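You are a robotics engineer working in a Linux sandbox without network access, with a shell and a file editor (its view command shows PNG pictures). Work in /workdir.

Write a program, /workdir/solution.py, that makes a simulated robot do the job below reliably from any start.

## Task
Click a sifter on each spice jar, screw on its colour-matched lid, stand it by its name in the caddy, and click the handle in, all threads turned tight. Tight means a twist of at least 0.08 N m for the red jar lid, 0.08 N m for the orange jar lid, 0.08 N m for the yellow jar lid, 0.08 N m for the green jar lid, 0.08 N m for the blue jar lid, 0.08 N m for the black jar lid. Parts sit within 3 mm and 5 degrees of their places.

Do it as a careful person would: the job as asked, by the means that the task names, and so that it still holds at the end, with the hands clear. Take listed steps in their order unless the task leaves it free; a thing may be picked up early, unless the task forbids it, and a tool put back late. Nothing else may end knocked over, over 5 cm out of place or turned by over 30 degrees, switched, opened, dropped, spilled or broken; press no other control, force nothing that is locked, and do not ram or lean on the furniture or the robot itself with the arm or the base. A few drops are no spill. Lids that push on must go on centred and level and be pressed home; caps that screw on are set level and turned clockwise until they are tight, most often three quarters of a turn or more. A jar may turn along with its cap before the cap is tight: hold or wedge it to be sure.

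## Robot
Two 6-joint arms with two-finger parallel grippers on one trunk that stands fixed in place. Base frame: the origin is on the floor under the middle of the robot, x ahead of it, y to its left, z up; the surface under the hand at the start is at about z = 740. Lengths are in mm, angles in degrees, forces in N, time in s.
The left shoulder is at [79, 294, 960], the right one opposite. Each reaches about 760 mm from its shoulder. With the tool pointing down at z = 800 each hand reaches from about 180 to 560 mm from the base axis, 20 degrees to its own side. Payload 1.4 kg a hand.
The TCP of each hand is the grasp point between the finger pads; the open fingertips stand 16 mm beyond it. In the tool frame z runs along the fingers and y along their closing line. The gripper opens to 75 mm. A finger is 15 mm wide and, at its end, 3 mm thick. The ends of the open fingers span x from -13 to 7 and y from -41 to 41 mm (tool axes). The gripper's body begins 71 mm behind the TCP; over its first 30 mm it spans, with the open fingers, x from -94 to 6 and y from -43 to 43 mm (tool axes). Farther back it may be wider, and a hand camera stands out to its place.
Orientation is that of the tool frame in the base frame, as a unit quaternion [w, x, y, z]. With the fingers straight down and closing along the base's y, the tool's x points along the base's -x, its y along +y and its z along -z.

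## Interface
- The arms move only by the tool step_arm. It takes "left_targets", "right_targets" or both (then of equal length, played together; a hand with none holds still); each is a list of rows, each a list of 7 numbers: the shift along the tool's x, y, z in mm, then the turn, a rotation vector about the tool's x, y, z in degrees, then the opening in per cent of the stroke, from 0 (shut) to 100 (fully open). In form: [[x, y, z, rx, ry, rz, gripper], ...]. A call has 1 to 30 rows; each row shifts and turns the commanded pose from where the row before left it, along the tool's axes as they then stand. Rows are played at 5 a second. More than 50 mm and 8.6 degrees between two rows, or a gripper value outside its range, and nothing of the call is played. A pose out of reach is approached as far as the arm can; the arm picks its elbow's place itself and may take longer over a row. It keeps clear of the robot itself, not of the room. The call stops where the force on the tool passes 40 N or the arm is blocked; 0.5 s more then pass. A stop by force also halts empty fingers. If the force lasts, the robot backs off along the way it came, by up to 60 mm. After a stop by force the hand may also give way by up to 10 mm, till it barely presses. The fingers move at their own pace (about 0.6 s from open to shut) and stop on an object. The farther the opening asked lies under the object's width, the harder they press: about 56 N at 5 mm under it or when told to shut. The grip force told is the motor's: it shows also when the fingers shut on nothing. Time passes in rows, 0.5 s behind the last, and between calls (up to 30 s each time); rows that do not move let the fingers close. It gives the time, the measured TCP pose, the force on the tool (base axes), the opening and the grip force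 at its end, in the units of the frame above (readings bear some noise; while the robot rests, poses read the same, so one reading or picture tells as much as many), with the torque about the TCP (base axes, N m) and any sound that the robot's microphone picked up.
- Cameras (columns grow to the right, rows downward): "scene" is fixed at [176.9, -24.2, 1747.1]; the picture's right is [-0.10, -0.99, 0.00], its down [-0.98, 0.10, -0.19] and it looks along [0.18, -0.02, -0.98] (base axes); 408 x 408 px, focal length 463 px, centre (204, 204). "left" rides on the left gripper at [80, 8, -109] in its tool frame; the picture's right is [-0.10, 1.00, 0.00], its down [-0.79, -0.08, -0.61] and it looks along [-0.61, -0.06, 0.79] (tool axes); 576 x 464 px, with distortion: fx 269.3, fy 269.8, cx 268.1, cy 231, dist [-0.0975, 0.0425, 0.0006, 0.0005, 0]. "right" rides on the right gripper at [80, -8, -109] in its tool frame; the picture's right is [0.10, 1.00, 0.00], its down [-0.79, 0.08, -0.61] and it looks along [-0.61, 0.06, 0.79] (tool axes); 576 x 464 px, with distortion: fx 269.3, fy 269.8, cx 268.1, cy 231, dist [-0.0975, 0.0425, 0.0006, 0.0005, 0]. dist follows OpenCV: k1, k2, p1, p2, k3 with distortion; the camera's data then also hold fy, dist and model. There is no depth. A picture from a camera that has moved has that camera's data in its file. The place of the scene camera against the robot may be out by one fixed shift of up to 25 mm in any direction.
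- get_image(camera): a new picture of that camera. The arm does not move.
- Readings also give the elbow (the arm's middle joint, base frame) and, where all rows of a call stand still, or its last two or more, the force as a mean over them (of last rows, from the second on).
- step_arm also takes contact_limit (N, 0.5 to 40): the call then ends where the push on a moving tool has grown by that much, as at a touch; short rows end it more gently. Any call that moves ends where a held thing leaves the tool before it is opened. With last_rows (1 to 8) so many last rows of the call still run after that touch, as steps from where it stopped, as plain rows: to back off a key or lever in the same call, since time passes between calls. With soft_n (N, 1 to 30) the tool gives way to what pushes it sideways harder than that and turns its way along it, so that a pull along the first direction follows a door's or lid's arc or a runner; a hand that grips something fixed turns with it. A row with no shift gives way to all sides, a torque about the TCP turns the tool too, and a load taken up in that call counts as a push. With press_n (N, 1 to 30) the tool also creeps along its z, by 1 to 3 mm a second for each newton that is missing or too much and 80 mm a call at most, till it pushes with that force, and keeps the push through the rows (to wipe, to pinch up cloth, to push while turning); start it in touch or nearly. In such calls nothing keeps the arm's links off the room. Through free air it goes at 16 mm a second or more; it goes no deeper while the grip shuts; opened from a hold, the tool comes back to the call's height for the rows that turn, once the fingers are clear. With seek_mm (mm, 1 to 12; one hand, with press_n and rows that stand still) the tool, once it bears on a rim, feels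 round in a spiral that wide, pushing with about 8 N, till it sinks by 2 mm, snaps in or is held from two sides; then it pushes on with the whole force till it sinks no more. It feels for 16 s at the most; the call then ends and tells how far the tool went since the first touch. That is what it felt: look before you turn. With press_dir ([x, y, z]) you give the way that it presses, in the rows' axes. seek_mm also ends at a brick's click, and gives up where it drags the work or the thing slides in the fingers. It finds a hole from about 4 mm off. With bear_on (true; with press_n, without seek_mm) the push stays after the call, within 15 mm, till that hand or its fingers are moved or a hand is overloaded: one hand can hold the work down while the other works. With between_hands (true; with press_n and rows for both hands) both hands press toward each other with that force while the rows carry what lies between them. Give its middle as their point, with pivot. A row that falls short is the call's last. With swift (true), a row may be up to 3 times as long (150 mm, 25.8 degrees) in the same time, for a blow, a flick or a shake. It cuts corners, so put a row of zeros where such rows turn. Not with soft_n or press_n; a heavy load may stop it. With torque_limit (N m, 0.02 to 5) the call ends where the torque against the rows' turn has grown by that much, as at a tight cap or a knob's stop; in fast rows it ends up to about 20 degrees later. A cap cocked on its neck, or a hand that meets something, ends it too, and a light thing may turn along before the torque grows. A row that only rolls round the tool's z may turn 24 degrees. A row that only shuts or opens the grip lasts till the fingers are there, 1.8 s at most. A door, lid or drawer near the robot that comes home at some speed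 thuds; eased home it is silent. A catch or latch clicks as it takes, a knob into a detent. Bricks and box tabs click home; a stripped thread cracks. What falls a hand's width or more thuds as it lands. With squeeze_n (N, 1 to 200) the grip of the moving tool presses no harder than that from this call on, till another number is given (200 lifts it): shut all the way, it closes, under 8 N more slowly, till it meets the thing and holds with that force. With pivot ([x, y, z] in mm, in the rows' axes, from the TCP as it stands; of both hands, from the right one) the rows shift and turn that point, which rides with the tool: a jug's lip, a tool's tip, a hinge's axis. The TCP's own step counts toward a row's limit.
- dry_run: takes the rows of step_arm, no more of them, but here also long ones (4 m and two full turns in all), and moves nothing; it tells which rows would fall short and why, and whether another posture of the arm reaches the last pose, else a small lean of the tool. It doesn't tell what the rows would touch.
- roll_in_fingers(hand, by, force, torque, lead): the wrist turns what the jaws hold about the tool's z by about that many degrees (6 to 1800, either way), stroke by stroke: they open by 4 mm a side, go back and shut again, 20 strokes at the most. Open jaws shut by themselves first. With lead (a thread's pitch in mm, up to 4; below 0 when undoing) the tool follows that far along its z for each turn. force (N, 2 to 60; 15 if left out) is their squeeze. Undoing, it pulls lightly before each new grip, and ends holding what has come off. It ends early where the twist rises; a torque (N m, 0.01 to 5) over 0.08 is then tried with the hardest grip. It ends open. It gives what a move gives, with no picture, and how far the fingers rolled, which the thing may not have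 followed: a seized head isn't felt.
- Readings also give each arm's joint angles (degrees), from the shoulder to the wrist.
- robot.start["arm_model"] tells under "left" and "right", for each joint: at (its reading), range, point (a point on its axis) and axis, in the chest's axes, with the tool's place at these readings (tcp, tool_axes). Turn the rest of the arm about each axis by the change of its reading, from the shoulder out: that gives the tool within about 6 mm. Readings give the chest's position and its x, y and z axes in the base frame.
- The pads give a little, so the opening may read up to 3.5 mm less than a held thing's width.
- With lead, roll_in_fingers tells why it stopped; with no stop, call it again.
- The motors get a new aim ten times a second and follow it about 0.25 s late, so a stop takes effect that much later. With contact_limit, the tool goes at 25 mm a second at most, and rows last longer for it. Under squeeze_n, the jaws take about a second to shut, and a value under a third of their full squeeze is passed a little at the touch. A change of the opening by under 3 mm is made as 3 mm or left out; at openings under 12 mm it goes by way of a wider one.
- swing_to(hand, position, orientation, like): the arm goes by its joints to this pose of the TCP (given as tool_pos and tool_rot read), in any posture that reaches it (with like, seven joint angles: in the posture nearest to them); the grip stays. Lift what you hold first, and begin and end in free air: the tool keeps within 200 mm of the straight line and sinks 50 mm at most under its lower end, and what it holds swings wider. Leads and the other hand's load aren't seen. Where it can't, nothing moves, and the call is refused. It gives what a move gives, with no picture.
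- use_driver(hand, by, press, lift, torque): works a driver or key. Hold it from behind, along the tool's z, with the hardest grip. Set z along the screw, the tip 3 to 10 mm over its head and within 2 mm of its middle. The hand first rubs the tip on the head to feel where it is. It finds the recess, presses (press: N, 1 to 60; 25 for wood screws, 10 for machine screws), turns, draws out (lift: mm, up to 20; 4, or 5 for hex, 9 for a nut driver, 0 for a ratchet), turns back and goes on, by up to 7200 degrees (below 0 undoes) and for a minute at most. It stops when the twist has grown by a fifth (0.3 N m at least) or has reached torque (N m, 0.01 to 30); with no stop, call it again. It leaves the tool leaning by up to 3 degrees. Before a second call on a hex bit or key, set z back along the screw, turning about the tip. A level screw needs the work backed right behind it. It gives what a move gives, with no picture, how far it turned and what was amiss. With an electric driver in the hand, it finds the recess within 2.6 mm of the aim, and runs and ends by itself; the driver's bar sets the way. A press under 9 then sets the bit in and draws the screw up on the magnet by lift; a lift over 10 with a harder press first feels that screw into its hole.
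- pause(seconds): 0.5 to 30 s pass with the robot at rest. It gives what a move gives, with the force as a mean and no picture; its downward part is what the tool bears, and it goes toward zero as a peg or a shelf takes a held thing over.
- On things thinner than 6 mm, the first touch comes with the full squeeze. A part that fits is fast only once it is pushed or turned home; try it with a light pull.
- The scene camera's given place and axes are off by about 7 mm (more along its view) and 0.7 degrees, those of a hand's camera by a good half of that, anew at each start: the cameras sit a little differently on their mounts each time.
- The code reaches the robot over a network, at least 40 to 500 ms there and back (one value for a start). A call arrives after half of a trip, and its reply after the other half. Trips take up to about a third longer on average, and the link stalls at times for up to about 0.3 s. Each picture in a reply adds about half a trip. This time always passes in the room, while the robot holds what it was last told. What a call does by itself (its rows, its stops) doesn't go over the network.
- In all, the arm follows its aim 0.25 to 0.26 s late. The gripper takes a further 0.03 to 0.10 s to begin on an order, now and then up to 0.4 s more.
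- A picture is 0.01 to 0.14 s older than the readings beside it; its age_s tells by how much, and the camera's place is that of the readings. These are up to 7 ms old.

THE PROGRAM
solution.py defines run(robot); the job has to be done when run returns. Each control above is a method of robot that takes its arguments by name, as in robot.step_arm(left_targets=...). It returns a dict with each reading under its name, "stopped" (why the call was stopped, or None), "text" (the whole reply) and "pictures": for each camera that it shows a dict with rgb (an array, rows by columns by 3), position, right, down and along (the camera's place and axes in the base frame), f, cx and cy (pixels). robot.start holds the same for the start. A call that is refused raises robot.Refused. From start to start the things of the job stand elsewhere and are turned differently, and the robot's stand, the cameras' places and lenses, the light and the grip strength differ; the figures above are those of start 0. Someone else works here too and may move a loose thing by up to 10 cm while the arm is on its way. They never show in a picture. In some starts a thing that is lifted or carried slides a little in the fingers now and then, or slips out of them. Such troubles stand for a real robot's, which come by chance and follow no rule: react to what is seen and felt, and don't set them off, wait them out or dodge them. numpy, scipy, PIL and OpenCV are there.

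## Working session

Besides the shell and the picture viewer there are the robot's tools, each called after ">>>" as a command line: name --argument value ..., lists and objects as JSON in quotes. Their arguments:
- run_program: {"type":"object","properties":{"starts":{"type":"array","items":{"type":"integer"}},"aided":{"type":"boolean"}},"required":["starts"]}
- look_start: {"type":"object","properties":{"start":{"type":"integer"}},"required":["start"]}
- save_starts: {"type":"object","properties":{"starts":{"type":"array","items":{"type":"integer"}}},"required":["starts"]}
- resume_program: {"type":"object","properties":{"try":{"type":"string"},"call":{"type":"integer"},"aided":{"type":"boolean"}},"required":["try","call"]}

Start 0 reads:
clock: 0.0
left_tool_pos: [348.6, 185.1, 964.9]
left_tool_rot: [0.002, 0.001, 1.0, -0.006]
left_ft_force: [0.1, 0.1, -0.3]
left_torque: [-0.02, 0.0, 0.03]
left_grip_width: 74.9
left_grip_force: 0.1
left_joint angles: [18.8, 17.2, 0.0, 88.1, 74.2, 89.4, 18.7]
left_elbow: [152.9, 267.9, 1212.0]
right_tool_pos: [255.6, -92.7, 1011.1]
right_tool_rot: [-0.001, -0.002, 1.0, 0.006]
right_ft_force: [0.4, -1.3, -0.2]
right_torque: [0.0, 0.02, 0.01]
right_grip_width: 74.9
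right_grip_force: 0.1
right_joint angles: [40.6, 9.8, 0.0, 86.8, 83.0, 89.4, 40.4]
right_elbow: [109.2, -257.9, 1219.9]
chest position: [-0.2, -0.1, 960.0]
chest axes: [[1.0, 0.0004, 0.0], [-0.0004, 1.0, 0.0], [0.0, 0.0, 1.0]]
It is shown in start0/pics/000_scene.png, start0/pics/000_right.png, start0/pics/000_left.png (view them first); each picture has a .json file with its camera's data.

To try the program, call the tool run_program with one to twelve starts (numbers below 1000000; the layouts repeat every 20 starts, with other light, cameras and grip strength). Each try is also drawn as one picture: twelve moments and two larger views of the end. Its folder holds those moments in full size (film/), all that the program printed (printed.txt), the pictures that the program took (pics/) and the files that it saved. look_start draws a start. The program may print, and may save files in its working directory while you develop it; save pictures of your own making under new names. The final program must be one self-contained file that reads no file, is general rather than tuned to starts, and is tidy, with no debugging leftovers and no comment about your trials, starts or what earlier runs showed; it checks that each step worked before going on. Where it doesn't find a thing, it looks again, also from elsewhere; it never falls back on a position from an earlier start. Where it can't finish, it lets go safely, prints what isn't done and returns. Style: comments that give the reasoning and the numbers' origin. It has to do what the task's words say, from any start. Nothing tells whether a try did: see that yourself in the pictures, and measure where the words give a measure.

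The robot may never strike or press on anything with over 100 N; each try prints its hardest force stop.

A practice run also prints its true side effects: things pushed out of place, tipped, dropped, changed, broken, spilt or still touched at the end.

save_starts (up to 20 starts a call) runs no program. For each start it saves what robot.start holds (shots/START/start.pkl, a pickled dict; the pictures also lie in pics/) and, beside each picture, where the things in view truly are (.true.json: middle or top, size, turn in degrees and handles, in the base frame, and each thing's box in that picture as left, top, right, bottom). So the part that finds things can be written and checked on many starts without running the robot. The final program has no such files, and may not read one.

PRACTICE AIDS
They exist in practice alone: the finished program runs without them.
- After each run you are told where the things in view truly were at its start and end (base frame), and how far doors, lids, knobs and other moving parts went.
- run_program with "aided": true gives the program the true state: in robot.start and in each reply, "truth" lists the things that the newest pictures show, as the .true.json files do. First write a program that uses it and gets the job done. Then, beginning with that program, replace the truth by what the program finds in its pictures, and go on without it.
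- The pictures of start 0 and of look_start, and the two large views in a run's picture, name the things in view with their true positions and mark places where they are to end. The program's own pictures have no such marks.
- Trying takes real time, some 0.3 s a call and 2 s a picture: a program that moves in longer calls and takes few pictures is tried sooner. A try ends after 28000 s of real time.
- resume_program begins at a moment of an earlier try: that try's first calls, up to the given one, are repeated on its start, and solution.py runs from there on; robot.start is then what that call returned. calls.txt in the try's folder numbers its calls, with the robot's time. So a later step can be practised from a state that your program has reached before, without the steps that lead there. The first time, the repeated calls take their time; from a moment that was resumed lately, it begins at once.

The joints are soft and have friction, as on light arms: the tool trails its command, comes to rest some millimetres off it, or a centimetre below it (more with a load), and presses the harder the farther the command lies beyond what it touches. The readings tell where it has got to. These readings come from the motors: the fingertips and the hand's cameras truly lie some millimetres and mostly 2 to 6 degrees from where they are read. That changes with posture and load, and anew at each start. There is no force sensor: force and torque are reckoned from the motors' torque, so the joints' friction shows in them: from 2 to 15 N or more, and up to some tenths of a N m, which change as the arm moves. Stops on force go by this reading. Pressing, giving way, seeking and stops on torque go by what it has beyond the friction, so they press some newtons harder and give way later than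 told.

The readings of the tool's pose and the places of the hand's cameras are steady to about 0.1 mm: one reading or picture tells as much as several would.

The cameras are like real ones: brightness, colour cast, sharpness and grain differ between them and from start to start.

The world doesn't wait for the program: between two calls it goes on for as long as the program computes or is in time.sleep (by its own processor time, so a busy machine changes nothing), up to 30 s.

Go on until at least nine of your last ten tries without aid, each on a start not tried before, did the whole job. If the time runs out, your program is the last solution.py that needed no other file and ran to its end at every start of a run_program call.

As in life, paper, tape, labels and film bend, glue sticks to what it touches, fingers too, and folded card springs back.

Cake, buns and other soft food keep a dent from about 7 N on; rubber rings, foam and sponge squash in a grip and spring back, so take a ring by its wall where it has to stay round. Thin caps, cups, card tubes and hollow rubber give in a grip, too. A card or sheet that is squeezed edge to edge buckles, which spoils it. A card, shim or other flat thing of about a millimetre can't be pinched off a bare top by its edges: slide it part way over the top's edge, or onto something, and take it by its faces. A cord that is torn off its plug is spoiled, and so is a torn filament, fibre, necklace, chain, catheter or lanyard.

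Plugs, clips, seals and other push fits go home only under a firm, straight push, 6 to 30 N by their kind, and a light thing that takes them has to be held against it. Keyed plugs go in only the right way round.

```bash
cd /workdir; ls -laR . | head -50; nproc; free -g; python3 -c "import sys, numpy, scipy, cv2, PIL; print(sys.version, numpy.__version__, scipy.__version__, cv2.__version__, PIL.__version__)"; pip list 2>/dev/null
```

```text
.:
total 16
drwxr-xr-x  4 agent agent 4096 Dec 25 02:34 .
drwxr-xr-x 22 root  root  4096 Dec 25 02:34 ..
drwxr-xr-x  2 agent agent 4096 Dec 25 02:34 pics
drwxr-xr-x  3 agent agent 4096 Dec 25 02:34 start0

./pics:
total 8
drwxr-xr-x 2 agent agent 4096 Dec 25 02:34 .
drwxr-xr-x 4 agent agent 4096 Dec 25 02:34 ..

./start0:
total 12
drwxr-xr-x 3 agent agent 4096 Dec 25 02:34 .
drwxr-xr-x 4 agent agent 4096 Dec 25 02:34 ..
drwxr-xr-x 2 agent agent 4096 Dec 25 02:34 pics

./start0/pics:
total 1060
drwxr-xr-x 2 agent agent   4096 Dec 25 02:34 .
drwxr-xr-x 3 agent agent   4096 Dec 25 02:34 ..
-rw-r--r-- 1 agent agent    275 Jan  1  1970 000_left.json
-rw-r--r-- 1 agent agent 403245 Jan  1  1970 000_left.png
-rw-r--r-- 1 agent agent    275 Jan  1  1970 000_right.json
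-rw-r--r-- 1 agent agent 393191 Jan  1  1970 000_right.png
-rw-r--r-- 1 agent agent    197 Jan  1  1970 000_scene.json
-rw-r--r-- 1 agent agent 262364 Jan  1  1970 000_scene.png
2
               total        used        free      shared  buff/cache   available
Mem:               3           0           3           0           0           3
Swap:              0           0           0
3.13.15 (main, Aug  5 2026, 12:25:43) [GCC 15.3.0] 2.3.5 1.16.1 4.12.0 12.3.0
```

View /workdir/start0/pics/000_scene.png

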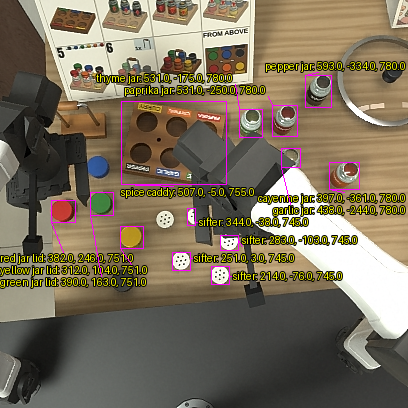

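View /workdir/start0/pics/000_right.png

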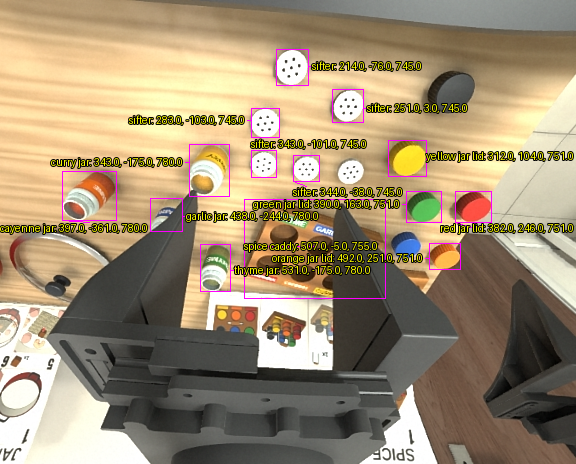

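View /workdir/start0/pics/000_left.png

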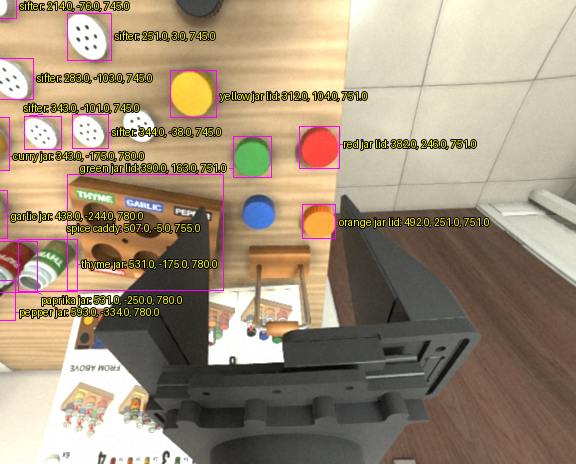

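>>> save_starts --starts '[0,1,2,3,4,5,6,7,8,9,10,11,12,13,14,15,16,17,18,19]'

```text
shots/0: start.pkl, pics/000_scene.true.json, pics/000_right.true.json, pics/000_left.true.json
shots/1: start.pkl, pics/000_scene.true.json, pics/000_right.true.json, pics/000_left.true.json
shots/2: start.pkl, pics/000_scene.true.json, pics/000_right.true.json, pics/000_left.true.json
shots/3: start.pkl, pics/000_scene.true.json, pics/000_right.true.json, pics/000_left.true.json
shots/4: start.pkl, pics/000_scene.true.json, pics/000_right.true.json, pics/000_left.true.json
shots/5: start.pkl, pics/000_scene.true.json, pics/000_right.true.json, pics/000_left.true.json
shots/6: start.pkl, pics/000_scene.true.json, pics/000_right.true.json, pics/000_left.true.json
shots/7: start.pkl, pics/000_scene.true.json, pics/000_right.true.json, pics/000_left.true.json
shots/8: start.pkl, pics/000_scene.true.json, pics/000_right.true.json, pics/000_left.true.json
shots/9: start.pkl, pics/000_scene.true.json, pics/000_right.true.json, pics/000_left.true.json
shots/10: start.pkl, pics/000_scene.true.json, pics/000_right.true.json, pics/000_left.true.json
shots/11: start.pkl, pics/000_scene.true.json, pics/000_right.true.json, pics/000_left.true.json
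shots/12: start.pkl, pics/000_scene.true.json, pics/000_right.true.json, pics/000_left.true.json
shots/13: start.pkl, pics/000_scene.true.json, pics/000_right.true.json, pics/000_left.true.json
shots/14: start.pkl, pics/000_scene.true.json, pics/000_right.true.json, pics/000_left.true.json
shots/15: start.pkl, pics/000_scene.true.json, pics/000_right.true.json, pics/000_left.true.json
shots/16: start.pkl, pics/000_scene.true.json, pics/000_right.true.json, pics/000_left.true.json
shots/17: start.pkl, pics/000_scene.true.json, pics/000_right.true.json, pics/000_left.true.json
shots/18: start.pkl, pics/000_scene.true.json, pics/000_right.true.json, pics/000_left.true.json
shots/19: start.pkl, pics/000_scene.true.json, pics/000_right.true.json, pics/000_left.true.json
```

```bash
cd /workdir; cat start0/pics/*.json; which gcc g++ cc; python3 -c "import matplotlib" ; python3 -c "import sklearn"; python3 -c "import torch"; python3 -c "import mujoco"; python3 -c "import numba"; df -h /workdir
```

```text
{"position": [267.6, 194.8, 1073.7], "right": [0.0989, 0.995, -0.0122], "down": [0.7856, -0.0705, 0.6147], "along": [0.6108, -0.0704, -0.7886], "f": 269.3, "cx": 268.1, "cy": 231.0, "fy": 269.8, "dist": [-0.0975, 0.0425, 0.0006, 0.0005, 0], "model": "radial", "age_s": 0.032}{"position": [176.3, -102.6, 1121.1], "right": [-0.1015, 0.9947, 0.0116], "down": [0.7891, 0.0734, 0.6098], "along": [0.6058, 0.0711, -0.7925], "f": 269.3, "cx": 268.1, "cy": 231.0, "fy": 269.8, "dist": [-0.0975, 0.0425, 0.0006, 0.0005, 0], "model": "radial", "age_s": 0.043}{"position": [176.9, -24.2, 1747.1], "right": [-0.1034, -0.9946, 0.0], "down": [-0.9774, 0.1016, -0.1856], "along": [0.1846, -0.0192, -0.9826], "f": 462.6, "cx": 204.0, "cy": 204.0, "age_s": 0.018}Filesystem      Size  Used Avail Use%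 Mounted on
/dev/vda        252G  1.4G   80G   2% /which: no gcc in (/usr/local/sbin:/usr/local/bin:/usr/sbin:/usr/bin:/sbin:/bin)
which: no g++ in (/usr/local/sbin:/usr/local/bin:/usr/sbin:/usr/bin:/sbin:/bin)
which: no cc in (/usr/local/sbin:/usr/local/bin:/usr/sbin:/usr/bin:/sbin:/bin)
Traceback (most recent call last):
  File "<string>", line 1, in <module>
    import matplotlib
ModuleNotFoundError: No module named 'matplotlib'
Traceback (most recent call last):
  File "<string>", line 1, in <module>
    import sklearn
ModuleNotFoundError: No module named 'sklearn'
Traceback (most recent call last):
  File "<string>", line 1, in <module>
    import torch
ModuleNotFoundError: No module named 'torch'
Traceback (most recent call last):
  File "<string>", line 1, in <module>
    import numba
ModuleNotFoundError: No module named 'numba'
```

```bash
cd /workdir; ls shots/0 shots/0/pics; cat shots/0/pics/000_scene.true.json; echo; cat shots/0/pics/000_left.true.json; echo; python3 -c "
import pickle, numpy as np
d=pickle.load(open('shots/0/start.pkl','rb'))
for k,v in d.items():
    if k=='pictures':
        for c,p in v.items(): print(c,{a:(b.shape if a=='rgb' else b) for a,b in p.items()})
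    else: print(k,':',v)
"
```

```text
shots/0:
pics
start.pkl

shots/0/pics:
000_left.json
000_left.png
000_left.true.json
000_right.json
000_right.png
000_right.true.json
000_scene.json
000_scene.png
000_scene.true.json
{"time_s": 0.0, "things": [{"name": "spice caddy", "centre": [507.0, -5.0, 755.0], "size": [204.0, 160.0, 30.0], "yaw": 75.0, "tilt": 0, "foot_top_z": [740.0, 770.0], "box": [121, 101, 226, 184]}, {"name": "paprika jar", "centre": [531.0, -250.0, 780.0], "size": [45.0, 45.0, 80.0], "yaw": -115.0, "tilt": 0, "foot_top_z": [740.0, 820.0], "box": [272, 105, 297, 136]}, {"name": "cayenne jar", "centre": [397.0, -361.0, 780.0], "size": [45.0, 45.0, 80.0], "yaw": -12.0, "tilt": 0, "foot_top_z": [740.0, 820.0], "box": [329, 162, 359, 189]}, {"name": "curry jar", "centre": [343.0, -175.0, 780.0], "size": [45.0, 45.0, 80.0], "yaw": 26.0, "tilt": 0, "foot_top_z": [740.0, 820.0]}, {"name": "thyme jar", "centre": [531.0, -175.0, 780.0], "size": [45.0, 45.0, 80.0], "yaw": -115.0, "tilt": 0, "foot_top_z": [740.0, 820.0], "box": [239, 109, 262, 137]}, {"name": "garlic jar", "centre": [438.0, -244.0, 780.0], "size": [45.0, 45.0, 80.0], "yaw": -80.0, "tilt": 0, "foot_top_z": [740.0, 820.0], "box": [281, 148, 300, 167]}, {"name": "pepper jar", "centre": [593.0, -334.0, 780.0], "size": [45.0, 45.0, 80.0], "yaw": -76.0, "tilt": 0, "foot_top_z": [740.0, 820.0], "box": [305, 75, 331, 107]}, {"name": "sifter", "centre": [343.0, -101.0, 745.0], "size": [38.0, 38.0, 9.0], "yaw": -4.0, "tilt": 0, "foot_top_z": [740.0, 749.0]}, {"name": "red jar lid", "centre": [382.0, 246.0, 751.0], "size": [46.0, 46.0, 22.0], "yaw": 167.0, "tilt": 0, "foot_top_z": [740.0, 762.0], "box": [51, 200, 75, 222]}, {"name": "sifter", "centre": [283.0, -103.0, 745.0], "size": [38.0, 38.0, 9.0], "yaw":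 -78.0, "tilt": 0, "foot_top_z": [740.0, 749.0], "box": [220, 235, 238, 250]}, {"name": "orange jar lid", "centre": [492.0, 251.0, 751.0], "size": [46.0, 46.0, 22.0], "yaw": 24.0, "tilt": 0, "foot_top_z": [740.0, 762.0]}, {"name": "sifter", "centre": [214.0, -76.0, 745.0], "size": [38.0, 38.0, 9.0], "yaw": -71.0, "tilt": 0, "foot_top_z": [740.0, 749.0], "box": [211, 266, 229, 284]}, {"name": "yellow jar lid", "centre": [312.0, 104.0, 751.0], "size": [46.0, 46.0, 22.0], "yaw": 27.0, "tilt": 0, "foot_top_z": [740.0, 762.0], "box": [120, 226, 143, 248]}, {"name": "sifter", "centre": [344.0, -38.0, 745.0], "size": [38.0, 38.0, 9.0], "yaw": -86.0, "tilt": 0, "foot_top_z": [740.0, 749.0], "box": [187, 208, 195, 225]}, {"name": "green jar lid", "centre": [390.0, 163.0, 751.0], "size": [46.0, 46.0, 22.0], "yaw": 0.0, "tilt": 0, "foot_top_z": [740.0, 762.0], "box": [90, 192, 113, 215]}, {"name": "sifter", "centre": [251.0, 3.0, 745.0], "size": [38.0, 38.0, 9.0], "yaw": -86.0, "tilt": 0, "foot_top_z": [740.0, 749.0], "box": [172, 252, 190, 270]}]}
{"time_s": 0.0, "things": [{"name": "spice caddy", "centre": [507.0, -5.0, 755.0], "size": [204.0, 160.0, 30.0], "yaw": 75.0, "tilt": 0, "foot_top_z": [740.0, 770.0], "box": [67, 174, 223, 290]}, {"name": "paprika jar", "centre": [531.0, -250.0, 780.0], "size": [45.0, 45.0, 80.0], "yaw": -115.0, "tilt": 0, "foot_top_z": [740.0, 820.0], "box": [-32, 241, 37, 292]}, {"name": "cayenne jar", "centre": [397.0, -361.0, 780.0], "size": [45.0, 45.0, 80.0], "yaw": -12.0, "tilt": 0, "foot_top_z": [740.0, 820.0]}, {"name": "curry jar", "centre": [343.0, -175.0, 780.0], "size": [45.0, 45.0, 80.0], "yaw": 26.0, "tilt": 0, "foot_top_z": [740.0, 820.0], "box": [-42, 117, 9, 170]}, {"name": "thyme jar", "centre": [531.0, -175.0, 780.0], "size": [45.0, 45.0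, 80.0], "yaw": -115.0, "tilt": 0, "foot_top_z": [740.0, 820.0], "box": [18, 239, 77, 291]}, {"name": "garlic jar", "centre": [438.0, -244.0, 780.0], "size": [45.0, 45.0, 80.0], "yaw": -80.0, "tilt": 0, "foot_top_z": [740.0, 820.0], "box": [-40, 190, 7, 238]}, {"name": "pepper jar", "centre": [593.0, -334.0, 780.0], "size": [45.0, 45.0, 80.0], "yaw": -76.0, "tilt": 0, "foot_top_z": [740.0, 820.0], "box": [-41, 280, 15, 320]}, {"name": "sifter", "centre": [343.0, -101.0, 745.0], "size": [38.0, 38.0, 9.0], "yaw": -4.0, "tilt": 0, "foot_top_z": [740.0, 749.0], "box": [24, 116, 61, 149]}, {"name": "red jar lid", "centre": [382.0, 246.0, 751.0], "size": [46.0, 46.0, 22.0], "yaw": 167.0, "tilt": 0, "foot_top_z": [740.0, 762.0], "box": [299, 126, 339, 168]}, {"name": "sifter", "centre": [283.0, -103.0, 745.0], "size": [38.0, 38.0, 9.0], "yaw": -78.0, "tilt": 0, "foot_top_z": [740.0, 749.0], "box": [-14, 58, 33, 99]}, {"name": "orange jar lid", "centre": [492.0, 251.0, 751.0], "size": [46.0, 46.0, 22.0], "yaw": 24.0, "tilt": 0, "foot_top_z": [740.0, 762.0], "box": [302, 204, 335, 238]}, {"name": "sifter", "centre": [214.0, -76.0, 745.0], "size": [38.0, 38.0, 9.0], "yaw": -71.0, "tilt": 0, "foot_top_z": [740.0, 749.0], "box": [-53, -30, 16, 18]}, {"name": "yellow jar lid", "centre": [312.0, 104.0, 751.0], "size": [46.0, 46.0, 22.0], "yaw": 27.0, "tilt": 0, "foot_top_z": [740.0, 762.0], "box": [170, 70, 216, 117]}, {"name": "sifter", "centre": [344.0, -38.0, 745.0], "size": [38.0, 38.0, 9.0], "yaw": -86.0, "tilt": 0, "foot_top_z": [740.0, 749.0], "box": [72, 114, 108, 148]}, {"name": "green jar lid", "centre": [390.0, 163.0, 751.0], "size": [46.0, 46.0, 22.0], "yaw": 0.0, "tilt": 0, "foot_top_z": [740.0, 762.0], "box": [233, 136, 271, 177]}, {"name": "sifter", "centre": [251.0, 3.0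, 745.0], "size": [38.0, 38.0, 9.0], "yaw": -86.0, "tilt": 0, "foot_top_z": [740.0, 749.0], "box": [67, 13, 111, 60]}]}
stopped : None
text : clock: 0.0
left_tool_pos: [348.6, 185.1, 964.9]
left_tool_rot: [0.002, 0.001, 1.0, -0.006]
left_ft_force: [0.1, 0.1, -0.3]
left_torque: [-0.02, 0.0, 0.03]
left_grip_width: 74.9
left_grip_force: 0.1
left_joint angles: [18.8, 17.2, 0.0, 88.1, 74.2, 89.4, 18.7]
left_elbow: [152.9, 267.9, 1212.0]
right_tool_pos: [255.6, -92.7, 1011.1]
right_tool_rot: [-0.001, -0.002, 1.0, 0.006]
right_ft_force: [0.4, -1.3, -0.2]
right_torque: [0.0, 0.02, 0.01]
right_grip_width: 74.9
right_grip_force: 0.1
right_joint angles: [40.6, 9.8, 0.0, 86.8, 83.0, 89.4, 40.4]
right_elbow: [109.2, -257.9, 1219.9]
chest position: [-0.2, -0.1, 960.0]
chest axes: [[1.0, 0.0004, 0.0], [-0.0004, 1.0, 0.0], [0.0, 0.0, 1.0]]
clock : 0.0
left_tool_pos : [348.6, 185.1, 964.9]
left_tool_rot : [0.002, 0.001, 1.0, -0.006]
left_ft_force : [0.1, 0.1, -0.3]
left_torque : [-0.02, 0.0, 0.03]
left_grip_width : 74.9
left_grip_force : 0.1
left_joint angles : [18.8, 17.2, 0.0, 88.1, 74.2, 89.4, 18.7]
left_elbow : [152.9, 267.9, 1212.0]
right_tool_pos : [255.6, -92.7, 1011.1]
right_tool_rot : [-0.001, -0.002, 1.0, 0.006]
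right_ft_force : [0.4, -1.3, -0.2]
right_torque : [0.0, 0.02, 0.01]
right_grip_width : 74.9
right_grip_force : 0.1
right_joint angles : [40.6, 9.8, 0.0, 86.8, 83.0, 89.4, 40.4]
right_elbow : [109.2, -257.9, 1219.9]
chest position : [-0.2, -0.1, 960.0]
chest axes : [[1.0, 0.0004, 0.0], [-0.0004, 1.0, 0.0], [0.0, 0.0, 1.0]]
scene {'position': array([ 176.9,  -24.2, 1747.1]), 'right': array([-0.1034, -0.9946,  0.    ]), 'down': array([-0.9774,  0.1016, -0.1856]), 'along': array([ 0.1846, -0.0192, -0.9826]), 'f': 462.6, 'cx': 204.0, 'cy': 204.0, 'age_s': 0.018, 'rgb': (408, 408, 3)}
right {'position': array([ 176.3, -102.6, 1121.1]), 'right': array([-0.1015,  0.9947,  0.0116]), 'down': array([0.7891, 0.0734, 0.6098]), 'along': array([ 0.6058,  0.0711, -0.7925]), 'f': 269.3, 'cx': 268.1, 'cy': 231.0, 'fy': 269.8, 'dist': array([-0.0975,  0.0425,  0.0006,  0.0005,  0.    ]), 'model': 'radial', 'age_s': 0.043, 'rgb': (464, 576, 3)}
left {'position': array([ 267.6,  194.8, 1073.7]), 'right': array([ 0.0989,  0.995 , -0.0122]), 'down': array([ 0.7856, -0.0705,  0.6147]), 'along': array([ 0.6108, -0.0704, -0.7886]), 'f': 269.3, 'cx': 268.1, 'cy': 231.0, 'fy': 269.8, 'dist': array([-0.0975,  0.0425,  0.0006,  0.0005,  0.    ]), 'model': 'radial', 'age_s': 0.032, 'rgb': (464, 576, 3)}
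arm_model : {'left': {'at': [18.8, 17.2, 0.0, 88.14, 74.23, 89.44, 18.68], 'range': [[-148.0, 173.0], [-88.0, 118.0], [0.0, 0.0], [2.0, 175.0], [-88.0, 88.0], [2.0, 178.0], [-118.0, 118.0]], 'point': [[60.0, 300.0, -40.9], [78.9, 293.5, 0.0], [78.9, 293.5, 0.0], [152.8, 268.4, 252.2], [391.5, 187.1, 245.2], [429.4, 174.2, 171.5], [392.2, 186.6, 135.9]], 'axis': [[0.0, 0.0, -1.0], [0.3222, 0.9467, 0.0], [0.0, 0.0, 0.0], [0.3222, 0.9467, 0.0], [0.3222, 0.9467, 0.0], [0.9466, -0.3222, 0.0074], [-0.0039, 0.0116, 0.9999]], 'slides': [False, False, False, False, False, False, False], 'tcp': [348.7, 185.1, 4.8], 'tool_axes': [[-1.0, 0.002, -0.0039], [0.002, 0.9999, -0.0116], [0.0039, -0.0116, -0.9999]]}, 'right': {'at': [40.59, 9.78, 0.0, 86.84, 82.97, 89.39, 40.37], 'range': [[-148.0, 173.0], [-88.0, 118.0], [0.0, 0.0], [2.0, 175.0], [-88.0, 88.0], [2.0, 178.0], [-118.0, 118.0]], 'point': [[60.0, -300.0, -40.9], [75.2, -287.0, 0.0], [75.2, -287.0, 0.0], [109.2, -257.8, 260.2], [299.3, -94.9, 291.5], [329.7, -68.9, 217.8], [299.7, -94.2, 182.2]], 'axis': [[0.0, 0.0, 1.0], [-0.6506, 0.7594, 0.0], [0.0, 0.0, 0.0], [-0.6506, 0.7594, 0.0], [-0.6506, 0.7594, 0.0], [-0.7594, -0.6506, -0.0071], [-0.0016, 0.0127, -0.9999]], 'slides': [False, False, False, False, False, False, False], 'tcp': [255.5, -92.7, 51.3], 'tool_axes': [[-1.0, -0.0039, 0.0015], [-0.0039, 0.9999, 0.0127], [-0.0016, 0.0127, -0.9999]]}}
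```

```bash
cd /workdir; mkdir -p v; python3 -c "
import cv2, numpy as np
for g in range(0,20,4):
    ims=[cv2.resize(cv2.imread(f'shots/{s}/pics/000_scene.png'),None,fx=2,fy=2,interpolation=cv2.INTER_CUBIC) for s in range(g,g+4)]
    print([i.shape for i in ims])
    ims=[cv2.resize(i,(816,816)) for i in ims]
    cv2.imwrite(f'v/sc{g}.png',np.vstack([np.hstack(ims[:2]),np.hstack(ims[2:])]))
"
```

```text
[(816, 816, 3), (816, 816, 3), (816, 816, 3), (816, 816, 3)]
[(816, 816, 3), (816, 816, 3), (816, 816, 3), (816, 816, 3)]
[(816, 816, 3), (816, 816, 3), (816, 816, 3), (816, 816, 3)]
[(816, 816, 3), (816, 816, 3), (816, 816, 3), (816, 816, 3)]
[(816, 816, 3), (816, 816, 3), (816, 816, 3), (816, 816, 3)]
```

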